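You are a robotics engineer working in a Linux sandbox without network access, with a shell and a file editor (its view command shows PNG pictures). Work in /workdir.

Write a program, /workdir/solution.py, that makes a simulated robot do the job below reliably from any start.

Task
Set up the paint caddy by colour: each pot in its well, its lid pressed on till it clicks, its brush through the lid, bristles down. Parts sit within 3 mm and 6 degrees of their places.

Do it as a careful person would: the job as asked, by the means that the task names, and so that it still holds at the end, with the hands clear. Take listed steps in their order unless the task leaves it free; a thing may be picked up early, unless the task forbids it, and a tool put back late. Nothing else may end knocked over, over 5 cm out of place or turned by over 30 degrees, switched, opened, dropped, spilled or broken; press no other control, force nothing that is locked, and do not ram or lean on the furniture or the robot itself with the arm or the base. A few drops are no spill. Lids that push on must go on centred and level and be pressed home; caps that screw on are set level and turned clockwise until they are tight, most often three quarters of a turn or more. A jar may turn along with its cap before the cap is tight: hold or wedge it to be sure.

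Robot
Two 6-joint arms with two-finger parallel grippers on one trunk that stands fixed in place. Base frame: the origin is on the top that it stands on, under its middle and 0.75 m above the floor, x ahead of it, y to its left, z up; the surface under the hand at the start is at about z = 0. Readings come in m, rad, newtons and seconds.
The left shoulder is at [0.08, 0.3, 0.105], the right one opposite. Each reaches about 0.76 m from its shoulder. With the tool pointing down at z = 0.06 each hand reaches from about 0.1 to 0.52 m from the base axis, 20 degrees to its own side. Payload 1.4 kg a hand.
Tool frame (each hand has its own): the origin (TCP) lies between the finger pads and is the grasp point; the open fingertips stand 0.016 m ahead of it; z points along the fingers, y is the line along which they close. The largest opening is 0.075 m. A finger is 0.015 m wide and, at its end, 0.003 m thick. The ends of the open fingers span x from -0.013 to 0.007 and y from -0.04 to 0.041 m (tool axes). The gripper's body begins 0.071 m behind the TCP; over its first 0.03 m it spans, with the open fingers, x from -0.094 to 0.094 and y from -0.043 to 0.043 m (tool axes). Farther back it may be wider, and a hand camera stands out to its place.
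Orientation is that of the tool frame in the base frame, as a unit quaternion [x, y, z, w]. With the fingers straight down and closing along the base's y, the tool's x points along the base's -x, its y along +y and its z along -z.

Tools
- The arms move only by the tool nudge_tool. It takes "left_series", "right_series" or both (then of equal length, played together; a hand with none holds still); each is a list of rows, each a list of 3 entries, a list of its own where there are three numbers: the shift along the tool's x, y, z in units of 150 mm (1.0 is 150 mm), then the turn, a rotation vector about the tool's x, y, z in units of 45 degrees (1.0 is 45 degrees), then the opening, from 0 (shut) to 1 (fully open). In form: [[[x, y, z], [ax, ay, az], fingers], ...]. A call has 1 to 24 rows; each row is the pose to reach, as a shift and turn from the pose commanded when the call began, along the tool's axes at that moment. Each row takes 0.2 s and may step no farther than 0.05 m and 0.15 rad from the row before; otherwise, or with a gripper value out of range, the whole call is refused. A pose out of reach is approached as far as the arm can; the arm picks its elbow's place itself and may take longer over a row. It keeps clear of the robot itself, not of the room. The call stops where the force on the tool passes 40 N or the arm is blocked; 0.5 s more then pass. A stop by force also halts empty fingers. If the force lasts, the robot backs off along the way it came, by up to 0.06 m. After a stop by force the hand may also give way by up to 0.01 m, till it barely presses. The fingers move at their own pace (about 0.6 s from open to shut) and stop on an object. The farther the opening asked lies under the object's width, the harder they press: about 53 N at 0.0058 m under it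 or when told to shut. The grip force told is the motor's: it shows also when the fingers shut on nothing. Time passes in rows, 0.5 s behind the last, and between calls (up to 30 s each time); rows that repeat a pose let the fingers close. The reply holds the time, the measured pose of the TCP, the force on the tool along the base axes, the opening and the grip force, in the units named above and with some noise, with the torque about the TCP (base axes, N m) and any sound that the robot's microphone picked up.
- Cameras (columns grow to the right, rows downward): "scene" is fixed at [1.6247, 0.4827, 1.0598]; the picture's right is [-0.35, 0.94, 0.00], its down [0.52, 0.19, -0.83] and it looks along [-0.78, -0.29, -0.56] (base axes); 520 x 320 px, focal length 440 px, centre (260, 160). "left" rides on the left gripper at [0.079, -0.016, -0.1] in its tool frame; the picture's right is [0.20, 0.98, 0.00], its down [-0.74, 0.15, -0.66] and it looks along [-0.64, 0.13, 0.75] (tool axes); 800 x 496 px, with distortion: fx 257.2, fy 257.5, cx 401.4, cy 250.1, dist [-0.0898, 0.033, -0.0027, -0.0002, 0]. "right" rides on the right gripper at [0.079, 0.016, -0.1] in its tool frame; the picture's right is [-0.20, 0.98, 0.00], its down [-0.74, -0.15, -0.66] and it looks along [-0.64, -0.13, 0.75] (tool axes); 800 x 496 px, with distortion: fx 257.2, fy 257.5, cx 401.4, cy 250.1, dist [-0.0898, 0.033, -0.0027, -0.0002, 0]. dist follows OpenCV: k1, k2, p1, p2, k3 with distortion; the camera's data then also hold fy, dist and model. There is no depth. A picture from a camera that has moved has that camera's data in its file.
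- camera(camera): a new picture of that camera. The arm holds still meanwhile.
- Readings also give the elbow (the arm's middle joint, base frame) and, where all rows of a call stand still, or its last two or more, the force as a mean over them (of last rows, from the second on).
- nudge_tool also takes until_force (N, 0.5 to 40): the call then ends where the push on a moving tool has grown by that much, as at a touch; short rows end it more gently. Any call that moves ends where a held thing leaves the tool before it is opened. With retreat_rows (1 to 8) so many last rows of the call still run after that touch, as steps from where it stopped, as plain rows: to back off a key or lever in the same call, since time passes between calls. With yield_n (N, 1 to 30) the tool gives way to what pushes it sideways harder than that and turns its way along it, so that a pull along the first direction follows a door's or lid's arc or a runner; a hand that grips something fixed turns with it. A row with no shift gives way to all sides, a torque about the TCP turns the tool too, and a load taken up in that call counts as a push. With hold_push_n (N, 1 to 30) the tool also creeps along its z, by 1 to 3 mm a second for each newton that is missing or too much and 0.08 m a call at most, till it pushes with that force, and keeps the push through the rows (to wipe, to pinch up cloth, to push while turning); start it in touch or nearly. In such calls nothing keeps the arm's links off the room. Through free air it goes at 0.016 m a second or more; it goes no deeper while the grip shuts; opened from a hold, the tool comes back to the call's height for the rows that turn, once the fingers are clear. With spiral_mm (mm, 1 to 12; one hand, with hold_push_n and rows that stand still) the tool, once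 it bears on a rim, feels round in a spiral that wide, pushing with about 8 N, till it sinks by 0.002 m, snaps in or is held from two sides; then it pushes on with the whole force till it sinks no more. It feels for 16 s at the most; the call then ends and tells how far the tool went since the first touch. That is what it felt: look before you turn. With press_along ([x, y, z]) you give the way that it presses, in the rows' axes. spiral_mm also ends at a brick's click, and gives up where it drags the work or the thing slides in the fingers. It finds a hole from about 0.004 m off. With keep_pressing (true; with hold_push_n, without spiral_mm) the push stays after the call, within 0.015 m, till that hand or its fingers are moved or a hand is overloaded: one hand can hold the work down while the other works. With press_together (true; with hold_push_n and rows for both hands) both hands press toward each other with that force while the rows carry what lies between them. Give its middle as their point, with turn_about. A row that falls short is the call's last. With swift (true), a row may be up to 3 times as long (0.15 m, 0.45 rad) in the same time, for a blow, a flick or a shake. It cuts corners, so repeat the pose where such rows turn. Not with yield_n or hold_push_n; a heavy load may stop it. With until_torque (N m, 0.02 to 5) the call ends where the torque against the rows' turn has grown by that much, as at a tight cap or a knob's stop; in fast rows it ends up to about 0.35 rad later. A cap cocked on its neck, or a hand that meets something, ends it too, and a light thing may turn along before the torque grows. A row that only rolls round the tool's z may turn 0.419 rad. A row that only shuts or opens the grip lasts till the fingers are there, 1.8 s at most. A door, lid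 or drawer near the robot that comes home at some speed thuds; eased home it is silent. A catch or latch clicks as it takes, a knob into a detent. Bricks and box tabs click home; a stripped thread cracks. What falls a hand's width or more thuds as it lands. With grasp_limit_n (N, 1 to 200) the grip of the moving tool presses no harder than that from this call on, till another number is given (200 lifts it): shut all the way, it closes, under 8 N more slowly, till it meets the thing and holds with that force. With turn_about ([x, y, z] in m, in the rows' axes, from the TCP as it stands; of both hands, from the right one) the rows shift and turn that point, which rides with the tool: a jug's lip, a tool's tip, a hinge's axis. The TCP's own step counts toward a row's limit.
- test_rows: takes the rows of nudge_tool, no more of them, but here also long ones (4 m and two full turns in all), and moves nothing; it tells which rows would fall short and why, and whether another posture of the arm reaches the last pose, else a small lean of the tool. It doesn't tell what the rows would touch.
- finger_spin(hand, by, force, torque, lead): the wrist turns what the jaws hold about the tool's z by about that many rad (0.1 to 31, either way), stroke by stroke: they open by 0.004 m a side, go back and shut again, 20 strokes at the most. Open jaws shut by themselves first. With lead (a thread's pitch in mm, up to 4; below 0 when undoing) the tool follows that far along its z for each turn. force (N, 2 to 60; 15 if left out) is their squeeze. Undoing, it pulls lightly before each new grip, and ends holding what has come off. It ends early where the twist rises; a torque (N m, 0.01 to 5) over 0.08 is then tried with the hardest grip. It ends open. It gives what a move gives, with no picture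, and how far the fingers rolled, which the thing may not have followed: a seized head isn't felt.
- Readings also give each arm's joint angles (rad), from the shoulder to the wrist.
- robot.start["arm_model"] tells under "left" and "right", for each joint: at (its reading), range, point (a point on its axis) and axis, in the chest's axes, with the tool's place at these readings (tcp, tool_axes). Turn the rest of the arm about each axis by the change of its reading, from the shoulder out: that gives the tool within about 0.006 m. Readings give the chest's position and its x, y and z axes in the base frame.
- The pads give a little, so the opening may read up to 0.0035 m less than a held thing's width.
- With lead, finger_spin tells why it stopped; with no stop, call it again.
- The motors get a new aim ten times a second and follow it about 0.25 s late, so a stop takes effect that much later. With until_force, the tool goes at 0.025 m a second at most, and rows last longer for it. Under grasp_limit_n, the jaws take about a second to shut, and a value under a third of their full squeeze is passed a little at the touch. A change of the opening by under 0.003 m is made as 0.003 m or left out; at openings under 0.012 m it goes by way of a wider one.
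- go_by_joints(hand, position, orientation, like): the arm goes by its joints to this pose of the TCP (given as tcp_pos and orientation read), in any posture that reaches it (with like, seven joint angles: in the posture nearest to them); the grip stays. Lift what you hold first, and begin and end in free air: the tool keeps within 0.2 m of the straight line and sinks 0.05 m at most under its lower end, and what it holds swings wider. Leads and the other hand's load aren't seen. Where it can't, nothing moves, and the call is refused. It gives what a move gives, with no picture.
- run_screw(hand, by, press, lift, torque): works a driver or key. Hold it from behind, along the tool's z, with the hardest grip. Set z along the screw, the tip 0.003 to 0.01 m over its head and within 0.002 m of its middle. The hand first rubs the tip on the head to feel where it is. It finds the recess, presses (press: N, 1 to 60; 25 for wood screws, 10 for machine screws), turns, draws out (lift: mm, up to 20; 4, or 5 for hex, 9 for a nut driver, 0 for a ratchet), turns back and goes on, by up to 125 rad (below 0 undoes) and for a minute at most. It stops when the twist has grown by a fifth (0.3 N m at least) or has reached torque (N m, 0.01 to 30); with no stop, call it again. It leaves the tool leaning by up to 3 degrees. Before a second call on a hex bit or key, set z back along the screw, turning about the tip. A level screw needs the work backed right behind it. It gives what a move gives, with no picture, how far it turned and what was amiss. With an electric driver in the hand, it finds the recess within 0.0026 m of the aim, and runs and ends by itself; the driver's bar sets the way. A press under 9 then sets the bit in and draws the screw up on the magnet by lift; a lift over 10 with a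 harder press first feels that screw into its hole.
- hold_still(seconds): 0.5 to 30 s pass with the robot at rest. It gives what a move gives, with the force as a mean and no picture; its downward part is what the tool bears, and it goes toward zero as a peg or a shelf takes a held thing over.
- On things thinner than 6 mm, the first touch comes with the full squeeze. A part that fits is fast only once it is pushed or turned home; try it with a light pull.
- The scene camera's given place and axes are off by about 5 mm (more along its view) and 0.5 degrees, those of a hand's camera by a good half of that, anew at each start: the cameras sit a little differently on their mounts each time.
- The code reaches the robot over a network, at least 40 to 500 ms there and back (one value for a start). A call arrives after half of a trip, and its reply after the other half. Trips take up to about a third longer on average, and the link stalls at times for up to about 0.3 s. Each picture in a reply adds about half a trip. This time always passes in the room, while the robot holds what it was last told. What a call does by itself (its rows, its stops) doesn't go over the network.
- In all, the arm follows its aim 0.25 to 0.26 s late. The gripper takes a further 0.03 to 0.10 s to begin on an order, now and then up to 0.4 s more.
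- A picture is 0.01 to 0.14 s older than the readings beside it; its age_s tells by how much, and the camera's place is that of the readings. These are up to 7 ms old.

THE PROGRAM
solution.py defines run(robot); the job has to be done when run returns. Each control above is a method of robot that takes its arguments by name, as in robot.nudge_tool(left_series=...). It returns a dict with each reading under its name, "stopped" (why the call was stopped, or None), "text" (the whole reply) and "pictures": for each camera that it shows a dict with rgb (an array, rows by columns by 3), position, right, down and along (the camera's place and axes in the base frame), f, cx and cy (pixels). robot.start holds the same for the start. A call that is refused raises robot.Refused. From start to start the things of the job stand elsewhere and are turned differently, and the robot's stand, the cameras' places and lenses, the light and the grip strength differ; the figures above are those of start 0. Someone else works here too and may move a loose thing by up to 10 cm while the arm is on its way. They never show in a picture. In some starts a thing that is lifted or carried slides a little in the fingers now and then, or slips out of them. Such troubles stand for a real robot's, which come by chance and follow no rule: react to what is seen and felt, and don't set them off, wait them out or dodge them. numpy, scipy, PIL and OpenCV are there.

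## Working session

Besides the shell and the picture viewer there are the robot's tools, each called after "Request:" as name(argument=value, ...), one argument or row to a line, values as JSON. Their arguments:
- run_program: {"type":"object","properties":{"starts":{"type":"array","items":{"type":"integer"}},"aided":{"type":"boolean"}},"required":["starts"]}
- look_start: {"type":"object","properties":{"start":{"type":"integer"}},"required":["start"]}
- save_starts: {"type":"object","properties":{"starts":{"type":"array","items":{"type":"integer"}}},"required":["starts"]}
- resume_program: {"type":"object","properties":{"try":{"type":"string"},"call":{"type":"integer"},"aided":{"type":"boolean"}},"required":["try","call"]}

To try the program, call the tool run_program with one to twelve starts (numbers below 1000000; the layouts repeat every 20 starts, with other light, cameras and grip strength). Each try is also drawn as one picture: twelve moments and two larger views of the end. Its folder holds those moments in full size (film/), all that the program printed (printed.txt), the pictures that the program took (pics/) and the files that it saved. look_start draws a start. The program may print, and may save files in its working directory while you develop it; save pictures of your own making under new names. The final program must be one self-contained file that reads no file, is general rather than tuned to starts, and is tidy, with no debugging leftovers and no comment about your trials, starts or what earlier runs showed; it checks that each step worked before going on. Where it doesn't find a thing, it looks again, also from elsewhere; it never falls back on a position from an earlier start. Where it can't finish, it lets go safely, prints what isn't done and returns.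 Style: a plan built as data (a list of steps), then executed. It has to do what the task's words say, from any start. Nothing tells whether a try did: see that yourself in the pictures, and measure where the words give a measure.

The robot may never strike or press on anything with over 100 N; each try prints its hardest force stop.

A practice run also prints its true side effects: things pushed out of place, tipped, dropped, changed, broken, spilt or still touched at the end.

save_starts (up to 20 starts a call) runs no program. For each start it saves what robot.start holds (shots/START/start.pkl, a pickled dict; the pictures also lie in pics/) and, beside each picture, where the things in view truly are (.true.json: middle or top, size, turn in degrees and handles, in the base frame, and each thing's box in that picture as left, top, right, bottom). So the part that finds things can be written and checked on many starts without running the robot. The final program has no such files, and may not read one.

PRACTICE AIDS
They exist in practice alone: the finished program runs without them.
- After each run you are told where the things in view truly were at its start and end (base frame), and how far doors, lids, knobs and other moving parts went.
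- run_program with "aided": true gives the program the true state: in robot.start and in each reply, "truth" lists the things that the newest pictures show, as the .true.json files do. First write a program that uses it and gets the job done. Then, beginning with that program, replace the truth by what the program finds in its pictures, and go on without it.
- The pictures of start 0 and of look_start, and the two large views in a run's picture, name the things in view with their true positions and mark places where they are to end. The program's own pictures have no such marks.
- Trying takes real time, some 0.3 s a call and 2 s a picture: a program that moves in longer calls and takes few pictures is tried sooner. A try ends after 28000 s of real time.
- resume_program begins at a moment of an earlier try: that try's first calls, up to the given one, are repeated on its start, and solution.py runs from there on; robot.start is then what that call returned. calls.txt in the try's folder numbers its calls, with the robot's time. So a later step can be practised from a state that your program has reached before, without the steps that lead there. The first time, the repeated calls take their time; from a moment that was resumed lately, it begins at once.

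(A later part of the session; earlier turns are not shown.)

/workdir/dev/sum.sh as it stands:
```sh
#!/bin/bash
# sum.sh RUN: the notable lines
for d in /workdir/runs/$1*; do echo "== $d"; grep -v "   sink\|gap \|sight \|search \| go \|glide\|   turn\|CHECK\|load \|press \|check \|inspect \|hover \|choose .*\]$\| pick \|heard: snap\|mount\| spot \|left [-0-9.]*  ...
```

```bash
cd /workdir; bash dev/sum.sh 013 170 | grep -v "^\[.*find \|caddy \[" | awk '/start35/{c=0} {c++; if(c<45) print}' | cut -c1-170 | head -150
```

```text
== /workdir/runs/013_start28
The caddy is set up.
real 1633 cpu 95
== /workdir/runs/013_start30
[157 p27 285s] left 17.9 blue pot BLOCKED
[205 p33 352s] GONE yellow lid <0 s0.00 c1.00>
[205 p33 352s] MOVED yellow lid [ 202.7 -328.4   17.4] -> [ 253.  -242.3    9.2] ax[0. 0.]
yellow lid: things have moved
[205 p33 352s] TROUBLE None
[472 p61 748s] MOVED purple brush [239.5  47.1  83.6] -> [249.8  36.   10.8] ax[ 0. -0.]
purple brush: things have moved
[472 p61 748s] TROUBLE None
[503 p64 785s] GONE purple brush <14 s0.23 c0.81>
[503 p64 785s] placed purple brush False home False 
[507 p65 797s] MOVED purple brush [330.8 -68.   97. ] -> [343.6 -75.6  22.9] ax[-15.2   8. ]
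[509 p66 802s] GONE purple brush <1 s0.02 c0.75>
purple brush: it isn't where it was
[509 p66 802s] TROUBLE None
[514 p68 812s] GONE purple brush <1 s0.02 c0.77>
purple brush: it isn't where it was
[514 p68 812s] TROUBLE None
[519 p70 822s] GONE purple brush <1 s0.02 c0.76>
purple brush: it isn't where it was
[519 p70 822s] TROUBLE None
[586 p79 910s] GONE purple brush <1 s0.02 c0.75>
purple brush: it isn't where it was
[586 p79 910s] TROUBLE None
[591 p81 919s] GONE purple brush <1 s0.02 c0.77>
purple brush: it isn't where it was
[591 p81 919s] TROUBLE None
[596 p83 928s] GONE purple brush <1 s0.02 c0.72>
purple brush: it isn't where it was
[596 p83 928s] TROUBLE None
[601 p85 937s] GONE purple brush <1 s0.02 c0.73>
purple brush: it isn't where it was
[601 p85 937s] TROUBLE None
[606 p87 947s] GONE purple brush <1 s0.02 c0.68>
purple brush: it isn't where it was
[606 p87 947s] TROUBLE None
[619 p91 985s] GONE purple brush <1 s0.02 c0.73>
purple brush: it isn't where it was
[619 p91 985s] TROUBLE None
[624 p93 994s] GONE purple brush <1 s0.02 c0.77>
purple brush: it isn't where it was
== /workdir/runs/013_start35
[223 p34 355s] REPLY nudge_tool None ["right hand out of reach, approached as far as the arm can: row 1 (row 1: the arm can't take that pose from this posture; short by 0
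yellow lid: the right arm was stopped: out of reach
[224 p34 356s] TROUBLE None
[227 p35 360s] MOVED yellow lid [ 431.5 -162.2   61.4] -> [ 426.8 -165.8   60.6] ax[-0. -0.]
[402 p51 595s] TROUBLE None
[410 p52 606s] left 40.8 yellow lid BLOCKED
[418 p53 616s] left 41.9 yellow lid BLOCKED
[423 p54 623s] left 42.2 yellow lid BLOCKED
[428 p55 630s] left 42.6 yellow lid BLOCKED
[435 p56 638s] left 41.8 yellow lid BLOCKED
[440 p57 645s] left 42.5 yellow lid BLOCKED
[445 p58 652s] left 42.6 yellow lid BLOCKED
[451 p59 660s] left 41.9 yellow lid BLOCKED
[458 p60 670s] left 41.3 yellow lid BLOCKED
[463 p61 677s] left 42.7 yellow lid BLOCKED
[470 p62 686s] left 40.0 yellow lid BLOCKED
[475 p63 692s] left 42.0 yellow lid BLOCKED
[481 p64 700s] left 39.9 yellow lid BLOCKED
[488 p65 710s] left 47.9 yellow lid BLOCKED
[507 p67 731s] GONE yellow lid <6 s0.13 c0.66>
[507 p67 731s] MOVED yellow lid [ 298.2 -439.2   58.3] -> [ 260.3 -422.3   52.4] ax[-0.7  3.2]
yellow lid: things have moved
[507 p67 731s] TROUBLE None
[587 p74 836s] left 18.9 yellow lid BLOCKED
[621 p78 881s] left 19.1 yellow lid BLOCKED
[660 p80 935s] TROUBLE None
[668 p81 946s] left 42.2 yellow lid BLOCKED
[676 p82 955s] left 42.4 yellow lid BLOCKED
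[684 p83 964s] left 41.9 yellow lid BLOCKED
[695 p86 982s] left 41.9 yellow lid BLOCKED
[703 p87 995s] left 42.5 yellow lid BLOCKED
[709 p88 1003s] left 42.7 yellow lid BLOCKED
[716 p89 1012s] left 42.5 yellow lid BLOCKED
[724 p90 1022s] left 40.7 yellow lid BLOCKED
[730 p91 1031s] left 42.6 yellow lid BLOCKED
[737 p92 1040s] left 42.2 yellow lid BLOCKED
[742 p93 1047s] left 42.6 yellow lid BLOCKED
[747 p94 1053s] left 42.6 yellow lid BLOCKED
[753 p95 1061s] left 41.7 yellow lid BLOCKED
[758 p96 1068s] left 42.6 yellow lid BLOCKED
[763 p97 1075s] left 42.5 yellow lid BLOCKED
[768 p98 1081s] left 42.7 yellow lid BLOCKED
[774 p99 1090s] left 43.3 yellow lid BLOCKED
```

```bash
cd /workdir && awk -F'[][ ]' '$2>=195 && $2<=275' runs/013_start35/printed.txt | cut -c1-330 | grep -v "search\|sight" | head -120
```

```text
[195 p32 317s]    sink 29.2 [ 0.  -1.1 29.3] [-8.   0.2 -1. ] [-0.5  0.5  1.2]
[196 p32 318s]    sink 22.3 [-0.9  0.4 21.9] [-4.4 -0.6  1.9] [-0.2  0.4  0.8]
[197 p32 318s]    sink 18.2 [ 0.   1.3 17. ] [-7.7 -1.7  7.5] [ 0.8 -1.7  0.6]
[198 p32 320s]    sink 5.0 [2.2 0.2 6.4] [-9.8 -9.3  7.6] [0.5 0.  1.4]
[199 p32 320s]    sink 0.0 [-0.3  0.  -0.5] [-5.1 -2.4  3.9] [-0.7 -0.1  1.2]
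[200 p32 322s] gap 55.1
[201 p32 324s] gap 55.1
[201 p32 324s] go right 2 [[277.0, -431.0, 97.0], [424.0, -166.0, 139.0]]
[202 p32 328s] gap 55.1
[203 p33 328s] load yellow lid <27 s0.63 c0.61> swell 0.01 slip [ 1.   6.2 -0.3 -0.5 -0.2 -0.8]
[203 p33 328s] load yellow lid <30 s0.79 c0.54> swell 0.01 slip [ -2.1 176.7   1.1  -1.9  -0.6   5.6]
[203 p33 328s] go right 2 [[425.0, -167.0, 142.0], [419.0, -168.0, 142.0]]
[204 p33 331s] gap 55.1
[205 p34 331s] load yellow lid <23 s0.77 c0.43> swell -0.04 slip [-2.6 -1.5  1.3 -0.4 -0.2  1.3]
[205 p34 331s] hover yellow lid [ 0.8 -3.8 51.4] ax[1.1 0.4] TRUE mid [ 431. -167.  127.] tilt 9 mine-true [-3.2  0.2 -6.7]
[206 p34 333s]    glide [-0.4 -1.4 32.7] [ -8.6  20.6 -14.7] [ 1.5 -0.1  0. ]
[207 p34 334s]    turn [ 0.8 -0.3 25.8] [-1.  -3.5  0.3] [3.2 0.  0.5]
[208 p34 334s]    sink 19.7 [-0.9  0.2 20.6] [-0.3 -1.4  4.6] [1.3 0.1 0.4]
[209 p34 335s]    sink 16.9 [ 0.5  0.4 18.8] [ 0.8 -7.6  4.7] [2.  0.5 1.5]
[210 p34 336s]    sink 15.9 [-0.4 -0.5 14.7] [ 0.6 -5.6  4.8] [1.9 1.  0.9]
[211 p34 337s]    sink 13.8 [ 0.1 -1.  14.6] [ 1.3 -7.5  2.8] [1.3 0.9 0.9]
[212 p34 338s]    sink 13.8 [ 0.   0.3 14.1] [ 0.4 -7.7  6.6] [1.1 0.6 0.8]
[213 p34 339s]    sink 10.1 [ 0.3  0.  11.6] [ 0.8 -9.6  6.5] [0.9 0.2 0. ]
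[214 p34 340s]    sink 7.6 [-0.5 -0.5  6.4] [ 1.2 -9.5  4.6] [1.7 0.4 0.5]
[215 p34 341s]    sink 2.4 [0.6 0.2 5.3] [  3.6 -13.5   7.1] [ 1.1 -0.9  1.4]
[216 p34 342s]    sink 1.3 [1.1 0.7 1.6] [  4.5 -19.2   6.8] [0.6 0.  0.6]
[217 p34 342s]    sink 0.0 [2.7 1.  0.6] [  6.1 -25.4   5. ] [ 2.7 -0.1  1.8]
[217 p34 342s] left 0.6 yellow lid 
[217 p34 342s] gap 55.1
[218 p34 345s] press 15 [ 2.8  0.1 -5.8] ax[-1.4  0. ] [ 0.2 -0.3 10.9] 0
[219 p34 346s] press 20 [ 3.2  1.9 -9.6] ax[-1.4 -0.2] [-2.2 -0.7 19.4] 0
[220 p34 348s] press 25 [  1.4   0.8 -16.2] ax[-0.8 -0.1] [-3.2 -1.7 24.5] 0
[221 p34 349s] REPLY nudge_tool None ['heard: snap']
[221 p34 349s] press 29 [  0.8   2.1 -18. ] ax[-0.8 -0.5] [-3.1 -2.3 31.1] 1
[223 p34 355s] REPLY nudge_tool None ["right hand out of reach, approached as far as the arm can: row 1 (row 1: the arm can't take that pose from this posture; short by 0.0 m and 0.052 rad)"]
CHECKPOINT 224
[224 p34 356s] TROUBLE None
[225 p34 357s] choose yellow lid [ 431.9 -162.    53.3] ax[-2.4 -1.5] right cost 11.3 tilt 15.0 yaw 30.0  [ 426.8 -164.8   60.7]
[225 p34 357s] go right 2 [[421.0, -166.0, 122.0], [429.0, -164.0, 116.0]]
[227 p35 360s] check yellow lid [-0.3  0.  -0.1] ax[-0. -0.] <46 s1.00 c0.66>
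[227 p35 360s] MOVED yellow lid [ 431.5 -162.2   61.4] -> [ 426.8 -165.8   60.6] ax[-0. -0.]
[227 p35 360s] pick yellow lid [ 426.8 -165.8   60.6] ax[-0. -0.] change [-26.8  42.2  -0.   -4.2  -3.2   7.5] hand off [ 25.1 -57.9 -14.6   4.5   2.3  35.6]
[228 p35 362s]    turn [-0.6 -0.5 30.5] [ 1.6  2.6 -1.9] [-4.2 -1.2 -1.8]
[229 p35 363s]    sink 23.0 [-0.6 -0.4 24.7] [ 1.   4.8 -2.3] [ 0.7 -0.6  0.9]
[230 p35 364s]    sink 19.8 [-0.3 -1.3 19.4] [ 0.8  6.8 -4.1] [-1.9  0.1  0.4]
[231 p35 365s]    sink 7.4 [0.1 0.  6.1] [ 3.   5.3 -2.1] [1.8 0.2 1.8]
[232 p35 366s]    sink 0.0 [-0.   0.5 -0.7] [0.9 2.4 3.9] [3.2 1.2 1.2]
[233 p35 367s] gap 55.8
[234 p35 369s] gap 55.8
[234 p35 369s] go right 2 [[424.0, -166.0, 158.0], [425.0, -165.0, 138.0]]
[235 p35 371s] gap 55.8
[236 p36 371s] load yellow lid <22 s0.59 c0.53> swell -0.00 slip [  0.2 -18.3  -0.   -0.7  -0.2  -0.5]
[236 p36 371s] load yellow lid <13 s0.46 c0.44> swell -0.02 slip [   1.1 -851.4   -0.6    1.7   -0.6   20.5]
[236 p36 371s] go right 2 [[422.0, -165.0, 136.0], [425.0, -165.0, 138.0]]
[237 p36 373s] gap 55.8
[238 p37 373s] load yellow lid <21 s0.57 c0.53> swell -0.00 slip [ -0.1 -15.8   0.   -0.7  -0.3  -0.6]
[238 p37 373s] load yellow lid <13 s0.45 c0.45> swell -0.02 slip [   1.1 -855.8   -0.6    1.6   -0.6   20.6]
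[238 p37 373s] go right 2 [[424.0, -166.0, 134.0], [425.0, -165.0, 138.0]]
[239 p37 376s] gap 55.8
[240 p38 376s] load yellow lid <21 s0.57 c0.53> swell -0.01 slip [  0.1 -17.3  -0.   -0.8  -0.3  -0.5]
[240 p38 376s] load yellow lid <13 s0.45 c0.45> swell -0.02 slip [   1.  -854.2   -0.6    1.7   -0.6   20.5]
[240 p38 376s] hover yellow lid [-1.3 -0.3 52.8] ax[1.  0.1] TRUE mid [ 434. -162.  123.] tilt 1 mine-true [-7.8 -3.  -1.2]
[241 p38 378s]    glide [-2.3 -0.3 31.7] [-3.2 25.9  0.1] [ 1.1 -0.4  0.7]
[242 p38 379s]    turn [-0.7  0.1 24.8] [3.6 0.3 0.4] [4.4 0.7 0.8]
[243 p38 380s]    sink 19.2 [-0.3  0.4 20.5] [ 3.8 -1.6  0.4] [2.3 0.6 0.7]
[244 p38 380s]    sink 16.8 [ 1.  -0.1 18.6] [ 4.3 -3.5 -1.7] [2.2 0.  1.1]
[245 p38 381s]    sink 15.8 [-0.8 -0.4 13.8] [1.4 2.1 0.2] [2.6 0.6 0.7]
[246 p38 382s]    sink 9.8 [ 0.1 -0.2 11.6] [ 2.3 -3.8 -1.9] [ 3.1 -0.2  0. ]
[247 p38 383s]    sink 7.6 [ 0.4 -0.   7.8] [ 2.3 -3.8 -1.9] [ 1.7 -0.2  1. ]
[248 p38 384s]    sink 3.8 [-0.1  0.6  4.5] [ 4.3 -5.8  0.5] [2.6 1.2 0.7]
[249 p38 385s]    sink 0.5 [ 0.4 -0.2  0.3] [ 4.6 -5.8 -1.5] [1.3 1.3 0.7]
[249 p38 385s] left 0.3 yellow lid 
[249 p38 385s] gap 55.8
[250 p38 387s] press 15 [-0.6  0.6 -3.4] ax[-0.  0.] [ 0.3 -0.4 13.7] 1
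[251 p38 388s] press 20 [-1.   0.5 -4.7] ax[0.2 0. ] [-2.3 -0.5 18.4] 1
[252 p38 390s] press 25 [-2.5 -0.1 -7.1] ax[0.6 0.2] [-0.2  0.3 23.8] 1
[253 p38 391s] press 29 [ -3.5   0.5 -11.4] ax[0.9 0.4] [-0.3 -0.5 27.6] 1
[254 p38 392s] press 32 [ -2.5  -0.9 -12.2] ax[0.7 0.3] [ 0.5  0.5 31.4] 1
[255 p38 393s] press 35 [ -2.6  -0.7 -13. ] ax[0.8 0.3] [-0.1 -1.4 34.4] 1
[257 p38 399s] go right 2 [[425.0, -165.0, 136.0], [425.0, -165.0, 138.0]]
[258 p38 400s] gap 55.8
[259 p39 400s] load yellow lid <22 s0.58 c0.54> swell -0.00 slip [ 0.2 -9.2 -0.1 -0.6 -0.3 -0.6]
[259 p39 400s] load yellow lid <14 s0.50 c0.44> swell -0.02 slip [   1.1 -859.1   -0.7    1.6   -0.6   20.8]
[259 p39 400s] go right 2 [[424.0, -166.0, 139.0], [425.0, -165.0, 138.0]]
[260 p39 403s] gap 55.8
[261 p40 403s] load yellow lid <22 s0.58 c0.54> swell -0.00 slip [ 0.1 -6.1 -0.  -0.6 -0.2 -0.6]
[261 p40 403s] load yellow lid <14 s0.50 c0.44> swell -0.02 slip [   1.1 -857.3   -0.6    1.6   -0.6   20.8]
[261 p40 403s] go right 2 [[425.0, -166.0, 139.0], [425.0, -165.0, 138.0]]
[262 p40 405s] gap 55.8
[263 p41 405s] load yellow lid <22 s0.58 c0.54> swell -0.00 slip [ 0.1 -7.3 -0.  -0.6 -0.2 -0.6]
[263 p41 405s] load yellow lid <14 s0.50 c0.44> swell -0.02 slip [   1.1 -856.3   -0.7    1.6   -0.6   20.7]
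[263 p41 405s] hover yellow lid [-0.  -0.4 58.4] ax[-0.7 -0.2] TRUE mid [ 435. -162.  129.] tilt 0 mine-true [-8.2 -2.7 -2.2]
[264 p41 407s]    glide [-2.  -1.2 38.5] [-0.5  4.6 -1.2] [ 1.5 -0.4  1. ]
[265 p41 408s]    sink 26.7 [-0.2 -0.2 27.9] [ 2.1 -1.1 -1.1] [0.  0.5 1. ]
[266 p41 409s]    sink 20.9 [ 0.6  0.3 22.2] [ 4.3 -2.9 -1. ] [-0.6 -0.6 -0.2]
[267 p41 410s]    sink 17.7 [ 0.2 -0.1 16.9] [ 4.3 -2.9 -1. ] [1.6 0.7 0.5]
[268 p41 411s]    sink 12.9 [ 0.4  0.3 13.8] [ 4.5 -4.9 -1. ] [1.1 0.3 0.5]
[269 p41 412s]    sink 9.8 [-0.   0.2  9.5] [ 4.3 -2.9 -1. ] [ 1.2 -0.3  1.2]
[270 p41 412s]    sink 5.5 [-0.4 -0.5  5.5] [ 2.1 -1.1 -1.1] [ 1.  -0.1  0.5]
[271 p41 413s]    sink 1.5 [0.7 0.3 3.2] [ 4.6 -5.1 -0.8] [1.7 0.2 1.8]
[272 p41 414s]    sink 0.0 [ 0.3 -0.5 -0.8] [ 4.6 -4.8 -1. ] [0.4 0.3 2. ]
[272 p41 414s] left -0.8 yellow lid 
[272 p41 414s] gap 55.8
[273 p41 416s] press 15 [-0.9  0.3 -3.2] ax[ 0.  -0.1] [-2.  -0.8 12.5] 1
[274 p41 417s] press 20 [-0.8  0.4 -4.2] ax[-0.1 -0. ] [ 0.1 -0.1 18.8] 1
[275 p41 419s] press 25 [-1.5 -1.2 -6.2] ax[0.1 0.1] [-2.1  0.1 24.3] 1
```

```bash
cd /workdir && awk -F'[][ ]' '$2>=468 && $2<=510' runs/013_start30/printed.txt | cut -c1-230 | head -90
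```

```text
[470 p60 743s] sight left <53 s1.00 c0.14> off [-0.8  1.4  2.4  0.7  1.3 -1.5]
[470 p60 743s] check red brush [ 0.3 -1.6 -0.1] ax[-1.1  0.5] <63 s1.00 c0.82>
[470 p60 743s] placed red brush True home True TRUE mid [433. 112.  96.] tilt 0 mine-true [-9.  -8.8 -0.1]
CHECKPOINT 470
[470 p60 743s] choose purple brush [239.5  47.1   8.6] ax[0. 0.] left cost 5.6 tilt 35.0 yaw -53.0  [330.9 -68.3  21. ]
[470 p60 743s] go left 2 [[421.0, 106.0, 221.0], [236.0, 52.0, 204.0]]
[472 p61 748s] sight left <174 s0.94 c0.48> off [-6.3  5.4 -0.1  0.5  0.5  1.3]
[472 p61 748s] MOVED purple brush [239.5  47.1  83.6] -> [249.8  36.   10.8] ax[ 0. -0.]
[472 p61 748s] pick purple brush [249.8  36.   10.8] ax[ 0. -0.] change [  0.5   0.   -0.   10.2 -11.1   2.2] hand off [  4.8  12.3  -7.  -11.4  12.1  62.3]
CHECKPOINT 472
[472 p61 748s] TROUBLE None
[473 p61 750s] choose purple brush [249.8  36.   10.8] ax[ 0. -0.] left cost 5.7 tilt 40.0 yaw -53.0  [330.9 -68.3  21. ]
[473 p61 750s] go left 2 [[236.0, 56.0, 213.0], [246.0, 41.0, 205.0]]
[475 p62 752s] sight left <163 s0.95 c0.45> off [-4.3  6.9  1.4  1.1  0.4  0.9]
[475 p62 752s] pick purple brush [247.5  38.6  10.3] ax[-0. -0.] change [-0.  -0.1 -0.  -2.3  2.5 -0.5] hand off [ 8.6 17.9 -7.5 -0.8 -2.2 64. ]
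[476 p62 754s]    turn [ 0.5 -0.6 58.3] [ 1.6 -5.5 -0.4] [1.1 0.6 1.1]
[477 p62 755s]    sink 48.7 [ 0.2 -0.3 47.5] [ 3.6 -5.8  1. ] [ 1.2 -0.7  1.4]
[478 p62 756s]    sink 42.8 [ 0.3  0.6 43.3] [ 3.6 -5.8  1. ] [ 1.7 -1.3  1.6]
[479 p62 758s]    sink 31.3 [-0.1  0.4 30.6] [ 2.7 -7.5  1.3] [ 0.9 -1.7  0.7]
[480 p62 759s]    sink 18.6 [ 0.1 -0.9 18.6] [ 2.7 -7.5  1.3] [ 1.3 -0.2  1.2]
[481 p62 760s]    sink 6.6 [-0.3  0.2  6.1] [ 3.5 -5.8  1. ] [ 0.9 -1.6  2.2]
[482 p62 761s]    sink 0.0 [ 0.3 -0.7  1.7] [ 1.3 -8.8  3.3] [ 0.8 -0.6  1. ]
[483 p62 762s]    sink 0.0 [ 0.3 -0.   0.5] [ 2.1 -7.2  3. ] [ 0.5 -0.1  0.6]
[484 p62 763s] gap 9.2
[485 p62 765s] gap 9.2
[485 p62 765s] go left 2 [[245.0, 45.0, 215.0], [327.0, -63.0, 248.0]]
[486 p62 768s] gap 9.2
[487 p63 768s] load purple brush <57 s0.86 c0.57> swell 0.31 slip [ 13.7  42.5 -12.3   5.4   0.7   0.5]
[487 p63 768s] sight left <34 s0.92 c0.10> off [-3.2  4.8  0.8  1.2  2.1  0.5]
[487 p63 768s] hover purple brush [-8.8  4.  95.5] ax[ 2.2 -0.6] TRUE mid [334. -58. 193.] tilt 1 mine-true [-8.9 -7.1 -1.5]
[488 p63 769s]    glide [-2.7  0.3 76.2] [11.5 18.1 -2.9] [ 2.9 -2.5  3.3]
[489 p63 770s]    turn [-0.5  0.8 69.9] [-0.7  1.   0.7] [ 2.9 -3.4  3. ]
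[490 p63 772s]    sink 63.6 [ 0.5  0.9 62.1] [-2.5 -0.9  2. ] [ 2.4 -3.5  2.3]
[491 p63 773s]    sink 59.3 [ 0.1 -0.8 59.9] [-3.5 -0.4 -0.4] [ 1.3 -2.   1.6]
[492 p63 774s]    sink 58.1 [-0.4  0.1 58. ] [-3.5 -0.5 -0.4] [ 1.8 -2.1  1.5]
[493 p63 775s]    sink 50.0 [-0.9  0.7 49.3] [-1.   0.4 -0. ] [ 2.3 -3.   0.7]
[494 p63 776s]    sink 41.3 [ 0.8 -1.9 42.5] [-7.1 -3.6 -1.1] [ 1.5 -2.2  1.5]
[495 p63 777s]    sink 34.5 [ 1.8 -0.2 35.5] [-8.3 -5.9 -1.6] [ 2.5 -2.7  1.7]
[496 p63 778s]    sink 27.5 [ 0.9 -0.3 28.5] [-6.8 -8.7 -2.3] [ 1.  -1.7  0.9]
[497 p63 779s]    sink 20.5 [ 0.   0.1 19.1] [-6.  -7.1 -2.6] [ 2.6 -2.   0. ]
[498 p63 780s]    sink 11.1 [ 0.1 -0.8 11.6] [-7.6 -6.2 -3.3] [ 0.3 -0.9  0.7]
[499 p63 781s]    sink 3.6 [0.7 0.  3.3] [-4.3 -7.9 -2. ] [ 1.2 -1.4  1.2]
[500 p63 782s]    sink 0.0 [0.5 0.  1. ] [-4.3 -7.9 -2. ] [ 2.3 -1.5  1. ]
[500 p63 782s] left 1.0 purple brush 
[500 p63 782s] gap 9.2
[503 p64 785s] sight left <34 s0.94 c0.09> off [ 0.3  3.7 -3.6  0.5  0.7  0.2]
[503 p64 785s] check purple brush [5.4 1.7 0.4] ax[-7.2 -2.2] <14 s0.23 c0.81>
[503 p64 785s] GONE purple brush <14 s0.23 c0.81>
[503 p64 785s] placed purple brush False home False 
CHECKPOINT 503
[503 p64 785s] find purple brush
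[503 p64 785s] go left 2 [[326.0, -65.0, 226.0], [305.0, 414.0, 210.0]]
[505 p64 793s] go right 2 [[309.0, -415.0, 211.0], [166.0, -169.0, 201.0]]
[507 p65 797s] sight right <91 s0.89 c0.27> off [ 6.1  2.5  2.4  0.4  1.5 -0.3]
[507 p65 797s] check purple brush [12.  -6.6  1.9] ax[-15.2   8. ] <62 s0.90 c0.90>
[507 p65 797s] MOVED purple brush [330.8 -68.   97. ] -> [343.6 -75.6  22.9] ax[-15.2   8. ]
[507 p65 797s] choose purple brush [343.6 -75.6  22.9] ax[-15.2   8. ] right cost 4.8 tilt 30.0 yaw 60.0  [330.9 -68.3  21. ]
[507 p65 797s] go right 2 [[169.0, -166.0, 204.0], [306.0, -62.0, 212.0]]
[509 p66 802s] sight right <158 s0.96 c0.43> off [ 2.4  4.8 -0.3  1.7 -1.7 -0.9]
[509 p66 802s] check purple brush [ 11.8  -6.  -12. ] ax[-0.  0.] <1 s0.02 c0.75>
[509 p66 802s] GONE purple brush <1 s0.02 c0.75>
[509 p66 802s] search purple brush [272. -96.   9.] [0.5] -> [274.3 -96.8   9.2] ax[ 0. -0.] <17 s0.77 c0.29>
[509 p66 802s] search purple brush [ 288. -116.    9.] [0.5] -> [ 286.5 -113.8    9.2] ax[-0.  0.] <15 s0.71 c0.28>
CHECKPOINT 509
[509 p66 802s] TROUBLE None
[510 p66 804s] find purple brush
[510 p66 804s] go right 2 [[302.0, -67.0, 217.0], [166.0, -169.0, 201.0]]
```

```bash
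cd /workdir && cat > dev/t_final.py <<'E'
import pickle,glob,sys,numpy as np
np.set_printoptions(precision=1,suppress=True,linewidth=200)
rows=[]
for d in sorted(sum([glob.glob('runs/%s*'%a) for a in sys.argv[1:]],[])):
    st,log=pickle.load(open(d+'/log.pkl','rb'))
    if not st.get('truth'): continue
    br=np.array([t['centre'] for t in st['truth'] if 'brush' in t['name']])
    sx=br[0,0]; ys=br[:,1]
    yc=(ys.min()+ys.max())/2
    if len(br)<6 and np.ptp(ys)<.24: print(d,'brush missing'); yc=round((yc+(0.025 if abs(ys.min()+.15)<1e-3 and ys.max()<.06 else 0)*-1)/.025)*.025
    xc=.39 if sx<.3 else .26
    wells=np.array([(xc+i*.044,yc+j*.088) for i in(-1,1) for j in(-1,0,1)])
    last={}
    for n,kw,r in log[-12:]:
        for t in r.get('truth') or []:
            c=np.array(t['centre']); k=np.linalg.norm(wells-c[:2],axis=1).argmin()
            if np.linalg.norm(wells[k]-c[:2])<.02: last[t['name'].split()[-1],k]=((c[:2]-wells[k])*1000,t['tilt'])
    print(d,xc,yc)
    for kind in('pot','lid','brush'):
        print('  %-6s'%kind,'  '.join('(%+.0f %+.0f)%s'%(*last[kind,k][0],'t%d'%last[kind,k][1] if last[kind,k][1] else '  ') if (kind,k) in last else '   ...   ' for k in range(6)))
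        for k in range(6):
            if (kind,k) in last and np.abs(last[kind,k][0]).max()<5 and xc>.3: rows.append((kind,k,*last[kind,k][0]))
for kind in('pot','lid','brush'):
    for k in range(6):
        a=np.array([r[2:] for r in rows if r[0]==kind and r[1]==k])
        if len(a): print(kind,k,len(a),a.mean(0),a.std(0))
E
python3 dev/t_final.py 009 010 012 013
```

```text
runs/009_start0 0.39 -0.024999999999999994
  pot    (-0 +2)    (-0 +1)    (-1 +0)    (+0 -1)    (+0 +1)    (+0 +2)  
  lid       ...        ...     (-1 +0)    (+0 -1)    (+0 +1)    (+0 +2)  
  brush  (+1 +1)    (+1 -0)    (-2 -1)    (+0 -0)    (+0 +3)    (+2 +2)t1
runs/009_start3 brush missing
runs/009_start3 0.39 -0.1
  pot       ...        ...        ...        ...        ...        ...   
  lid       ...        ...        ...        ...        ...        ...   
  brush     ...        ...        ...        ...        ...        ...   
runs/010_start1 brush missing
runs/010_start1 0.39 -0.07500000000000001
  pot    (+1 +1)    (+1 +1)    (-0 +2)    (+0 +0)    (+1 +1)    (+1 +1)  
  lid       ...        ...     (-0 +2)    (+0 +0)    (+1 +1)    (+1 +1)  
  brush  (+2 +1)    (+2 +2)t1  (+1 +2)t1  (+1 -1)    (+2 +2)    (+2 +1)t1
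runs/010_start11 0.39 -0.07500000000000001
  pot    (-0 +0)    (+1 +1)    (-0 +2)    (-1 +1)    (+1 +2)    (+2 +0)  
  lid       ...        ...     (-0 +2)    (-1 +1)    (+1 +2)    (+2 +0)  
  brush  (+1 +0)    (+2 +2)    (+1 +2)t1  (-1 +1)    (+2 +2)    (+3 +1)  
runs/010_start18 0.26 0.125
  pot    (+2 -2)    (+2 -10)t33  (+6 +4)t63  (+2 -3)    (+2 -1)    (+3 -10)t56
  lid    (+2 -2)    (+2 -17)t21  (+4 -3)t12  (+2 -3)       ...        ...   
  brush  (+2 -3)    (+2 -4)       ...     (+3 -4)    (+3 -7)t9  (+2 -2)  
runs/010_start6 brush missing
runs/010_start6 0.39 -0.07500000000000001
  pot    (-0 -1)    (-0 +1)    (-1 +1)    (+1 +0)    (+0 +1)    (+1 +1)  
  lid       ...        ...     (-1 +1)    (+1 +0)    (+0 +1)    (+1 +1)  
  brush  (+2 -1)    (+1 +1)t1  (-2 +1)    (+2 +0)t1  (+1 +2)t1  (+2 +1)t2
runs/012_start13 0.39 -0.1255
  pot    (-1 -1)    (-0 +1)    (-1 +2)    (-2 +1)    (-1 +1)    (+0 +2)  
  lid       ...        ...     (-1 +2)    (-2 +1)    (-1 +1)    (+0 +2)  
  brush  (-1 -2)    (+1 -1)    (-1 +3)    (-1 +2)    (-1 +2)    (+0 +2)  
runs/012_start18 0.26 0.125
  pot    (+1 -1)    (+1 -1)    (+1 +0)    (+0 -1)    (+1 +0)    (+0 +0)  
  lid    (+1 -1)    (+1 -1)    (+1 +0)    (+0 -1)       ...        ...   
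  brush  (-0 -1)    (+2 -1)t1  (+1 +0)    (+1 -2)    (+2 +0)    (-1 +0)  
runs/012_start5 0.39 -0.1755
  pot    (+1 +0)    (+1 -1)    (+1 +2)    (+0 -2)    (+1 +1)    (+1 +1)  
  lid       ...        ...     (+1 +2)    (+0 -2)    (+1 +1)    (+1 +1)  
  brush  (+2 +0)    (+2 -1)    (+2 +2)    (+0 -2)    (+2 +2)    (+2 +2)t1
runs/012_start9 0.39 -0.07500000000000001
  pot    (-0 +1)    (+1 +1)    (+1 +2)    (+1 +0)    (+1 +1)    (+0 +0)  
  lid       ...        ...     (+1 +2)    (+1 +0)    (+1 +1)    (+0 +0)  
  brush  (+1 +0)    (+1 +1)    (+2 +2)    (+0 -1)    (+1 +3)    (+0 +0)  
runs/013_start28 0.39 -0.07500000000000001
  pot    (-0 +0)    (-0 +1)    (-1 +0)    (+0 +0)    (+0 +0)    (+1 +1)  
  lid       ...        ...     (-1 +0)    (+0 +0)    (+0 +0)    (+1 +1)  
  brush  (-1 -1)    (+1 +2)    (+1 +2)t3  (+0 +0)    (+1 +1)    (+3 +1)  
runs/013_start30 0.39 0.024999999999999994
  pot    (+1 +0)    (+1 +2)    (-0 +2)    (+0 +0)    (+0 +2)    (+0 +0)  
  lid       ...        ...     (-0 +2)    (+0 +0)    (+0 +2)    (+0 +0)  
  brush  (-7 +4)t18  (+1 +2)    (-0 +3)    (+0 -1)    (+1 +3)    (-1 -1)  
runs/013_start32 0.39 -0.024999999999999994
  pot    (-0 +1)    (+1 +2)    (-0 +2)    (-1 -1)    (-1 +1)    (+1 +1)  
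  lid       ...        ...     (-0 +2)    (-1 -1)    (-1 +1)    (+1 +1)  
  brush  (+1 -0)    (+1 +3)    (+1 +2)    (+0 -0)    (+0 +2)    (+1 +2)  
runs/013_start34 0.39 -0.07500000000000001
  pot    (-0 +1)    (-0 +2)    (+1 +2)    (+0 +0)    (+1 +1)    (+1 +2)  
  lid       ...        ...     (+1 +2)    (+0 +0)    (+1 +1)    (+1 +2)  
  brush  (-0 +1)    (+2 +1)    (+2 +2)    (+0 -1)    (+1 +2)    (+1 +2)t1
runs/013_start35 brush missing
runs/013_start35 0.39 -0.07500000000000001
  pot    (+2 +1)    (+2 +1)    (+1 +1)    (-4 +4)t3  (+3 +2)    (+1 +2)  
  lid       ...        ...        ...     (-2 +4)t3     ...        ...   
  brush     ...        ...        ...        ...        ...        ...   
runs/013_start36 0.39 -0.07500000000000001
  pot    (-1 +1)    (+1 +0)    (+1 +1)    (-1 +0)    (+2 +0)    (+1 +2)  
  lid       ...        ...     (+1 +1)    (-1 +0)    (+2 +0)    (+1 +2)  
  brush  (-0 +0)    (+2 +0)    (+2 +2)    (-1 -1)    (+3 -1)    (+1 +2)  
runs/013_start37 0.39 -0.07500000000000001
  pot    (-0 +1)    (-0 +1)    (-0 +2)    (-1 +0)    (+0 +1)    (+1 +1)  
  lid       ...        ...     (-0 +2)    (-1 +0)    (+0 +1)    (+1 +1)  
  brush  (-0 +0)    (+1 +1)    (-0 +1)    (-1 +0)    (+0 +0)    (+2 +2)  
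runs/013_start39 0.39 -0.07500000000000001
  pot    (-0 +1)    (+1 +1)    (+1 +1)    (+0 +1)    (+1 +1)    (+0 +1)  
  lid       ...        ...     (+1 +1)    (+0 +1)    (+1 +1)    (+0 +1)  
  brush  (+1 +0)t1  (+2 +1)    (+2 +2)    (+1 +1)    (+1 +2)    (+0 +3)  
pot 0 15 [0.2 0.6] [0.7 0.7]
pot 1 15 [0.7 1. ] [0.6 0.7]
pot 2 15 [0.1 1.4] [0.8 0.7]
pot 3 15 [-0.5  0.2] [1.2 1.2]
pot 4 15 [0.6 1. ] [1.  0.6]
pot 5 15 [0.7 1.1] [0.6 0.7]
lid 2 14 [0.1 1.4] [0.8 0.7]
lid 3 15 [-0.4  0.2] [0.9 1.2]
lid 4 14 [0.4 0.9] [0.8 0.6]
lid 5 14 [0.7 1. ] [0.6 0.7]
brush 0 13 [ 0.7 -0. ] [1.  0.8]
brush 1 14 [1.4 1.1] [0.5 1. ]
brush 2 14 [0.6 1.7] [1.4 0.9]
brush 3 14 [ 0.  -0.2] [0.8 0.9]
brush 4 14 [1.  1.7] [1.  1.1]
brush 5 14 [1.3 1.4] [1.2 1. ]
```

View /workdir/start0/pics/000_scene.png

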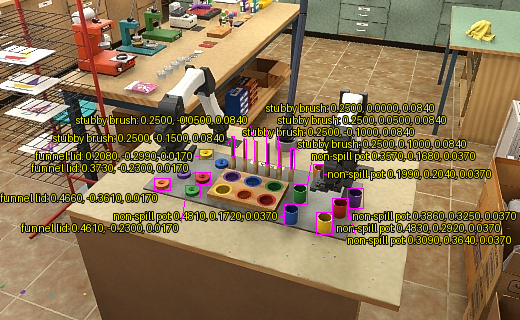

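```bash
cd /workdir && cat > dev/t_trace.py <<'E'
import pickle,sys,numpy as np
np.set_printoptions(precision=1,suppress=True,linewidth=200)
d,kind,a,b=sys.argv[1],sys.argv[2],int(sys.argv[3]),int(sys.argv[4])
xy=np.array([float(v) for v in sys.argv[5:7]])
st,log=pickle.load(open('runs/'+d+'/log.pkl','rb'))
for i in range(a,b+1):
    n,kw,r=log[i-1]
    ts=[t for t in r.get('truth') or [] if kind in t['name']]
    t=min(ts,key=lambda t:np.linalg.norm(np.array(t['centre'][:2])-xy))
    print(i,n,r['time'],t['centre'],t['tilt'],t['foot_top_z'],t['size'],[ (s,np.array(r[s+'_tcp_pos'])*1000,r[s+'_finger_gap']) for s in('left','right') if s+'_series' in kw])
E
python3 dev/t_trace.py 013_start30 brush 486 505 .346 -.063; cat dev/show.py; ls runs/013_start30/pics | head -5
```

```text
486 nudge_tool 767.7 [0.334, -0.058, 0.193] 1 [0.118, 0.268] [0.011, 0.011, 0.15] [('left', array([339.1, -60. , 251.4]), 0.0092)]
"""show.py RUN|ov n n n ...: montage of numbered pictures -> v.png"""
import sys,glob,os,cv2,numpy as np
ns=[int(a) for a in sys.argv[2:] if a.isdigit()]
if sys.argv[1]=='ov': ims=[cv2.imread(f'/tmp/ov/p{n:03d}.png')[:,300:1300] for n in ns]
else:
    run=glob.glob("/workdir/runs/%03d_start%s"%(int(sys.argv[1].split("_")[0]),(sys.argv[1].split("_")+["*"])[1]))[0]
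    pics=sorted((f for f in glob.glob(run+'/pics/*.png') if not os.path.basename(f).startswith('000')),key=lambda f:int(os.path.basename(f).split('_')[0]))
    ims=[cv2.imread(pics[n-1])[:340] for n in ns]
    if 'zoom' in sys.argv: ims=[cv2.resize(i[:310,200:600],None,fx=2,fy=2,interpolation=cv2.INTER_CUBIC) for i in ims]
for n,i in zip(ns,ims): cv2.putText(i,str(n),(5,i.shape[0]-8),0,.8,(255,255,255),2)
if len(ims)%2 and len(ims)>1: ims.append(0*ims[0])
cv2.imwrite('/workdir/v.png',np.vstack([np.hstack(ims[i:i+2]) for i in range(0,len(ims),2)]))
000_left.json
000_left.png
000_right.json
000_right.png
000_scene.jsonTraceback (most recent call last):
  File "/workdir/dev/t_trace.py", line 10, in <module>
    print(i,n,r['time'],t['centre'],t['tilt'],t['foot_top_z'],t['size'],[ (s,np.array(r[s+'_tcp_pos'])*1000,r[s+'_finger_gap']) for s in('left','right') if s+'_series' in kw])
              ~^^^^^^^^
KeyError: 'time'
```

```bash
cd /workdir && sed -i "s/r\['time'\]/r.get('time')/" dev/t_trace.py && python3 dev/t_trace.py 013_start30 brush 486 505 .346 -.063; python3 dev/show.py 13_35 33 34 36 32 zoom
```

```text
486 nudge_tool 767.7 [0.334, -0.058, 0.193] 1 [0.118, 0.268] [0.011, 0.011, 0.15] [('left', array([339.1, -60. , 251.4]), 0.0092)]
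487 camera None [0.334, -0.058, 0.193] 1 [0.118, 0.268] [0.011, 0.011, 0.15] []
488 nudge_tool 769.4 [0.338, -0.061, 0.173] 1 [0.098, 0.248] [0.011, 0.011, 0.15] [('left', array([341.2, -63.6, 232.6]), 0.0092)]
489 nudge_tool 770.4 [0.339, -0.059, 0.167] 2 [0.092, 0.242] [0.011, 0.011, 0.15] [('left', array([341. , -61.5, 226.3]), 0.0092)]
490 nudge_tool 771.6 [0.339, -0.059, 0.159] 2 [0.084, 0.234] [0.011, 0.011, 0.15] [('left', array([341.7, -61.1, 218.5]), 0.0092)]
491 nudge_tool 772.7 [0.34, -0.06, 0.157] 2 [0.082, 0.232] [0.011, 0.011, 0.15] [('left', array([341.4, -62.6, 216.3]), 0.0092)]
492 nudge_tool 773.7 [0.339, -0.059, 0.155] 2 [0.08, 0.23] [0.011, 0.011, 0.15] [('left', array([340.9, -61.7, 214.4]), 0.0092)]
493 nudge_tool 774.7 [0.339, -0.059, 0.146] 2 [0.071, 0.222] [0.011, 0.011, 0.15] [('left', array([340.5, -61.5, 205.7]), 0.0092)]
494 nudge_tool 775.7 [0.34, -0.061, 0.14] 3 [0.064, 0.215] [0.011, 0.011, 0.15] [('left', array([341.7, -63.2, 198.9]), 0.0092)]
495 nudge_tool 776.6 [0.34, -0.059, 0.132] 3 [0.057, 0.208] [0.011, 0.011, 0.15] [('left', array([342.3, -61.3, 191.9]), 0.0092)]
496 nudge_tool 777.6 [0.339, -0.059, 0.126] 3 [0.05, 0.201] [0.011, 0.011, 0.15] [('left', array([341. , -61.6, 184.9]), 0.0092)]
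497 nudge_tool 778.6 [0.339, -0.058, 0.117] 3 [0.041, 0.192] [0.011, 0.011, 0.15] [('left', array([340.3, -61.3, 175.5]), 0.0092)]
498 nudge_tool 779.6 [0.34, -0.059, 0.109] 3 [0.034, 0.184] [0.011, 0.011, 0.15] [('left', array([340.5, -61.9, 168. ]), 0.0092)]
499 nudge_tool 780.6 [0.339, -0.059, 0.101] 3 [0.025, 0.176] [0.011, 0.011, 0.15] [('left', array([340.8, -61.5, 159.7]), 0.0092)]
500 nudge_tool 781.5 [0.339, -0.059, 0.098] 3 [0.023, 0.174] [0.011, 0.011, 0.15] [('left', array([340.6, -61.5, 157.4]), 0.0092)]
501 nudge_tool 782.8 [0.339, -0.059, 0.093] 18 [0.02, 0.166] [0.011, 0.011, 0.15] [('left', array([340.4, -61.6, 157.3]), 0.0341)]
502 nudge_tool 784.6 [0.339, -0.059, 0.093] 18 [0.02, 0.166] [0.011, 0.011, 0.15] [('left', array([340.8, -61.1, 227.2]), 0.0341)]
503 camera None [0.339, -0.059, 0.093] 18 [0.02, 0.166] [0.011, 0.011, 0.15] []
504 nudge_tool 791.2 [0.339, -0.059, 0.093] 18 [0.02, 0.166] [0.011, 0.011, 0.15] [('left', array([326. , 414.4, 211.4]), 0.0341)]
505 nudge_tool 792.6 [0.339, -0.059, 0.093] 18 [0.02, 0.166] [0.011, 0.011, 0.15] [('left', array([312.9, 426.2, 208.7]), 0.0341)]
```

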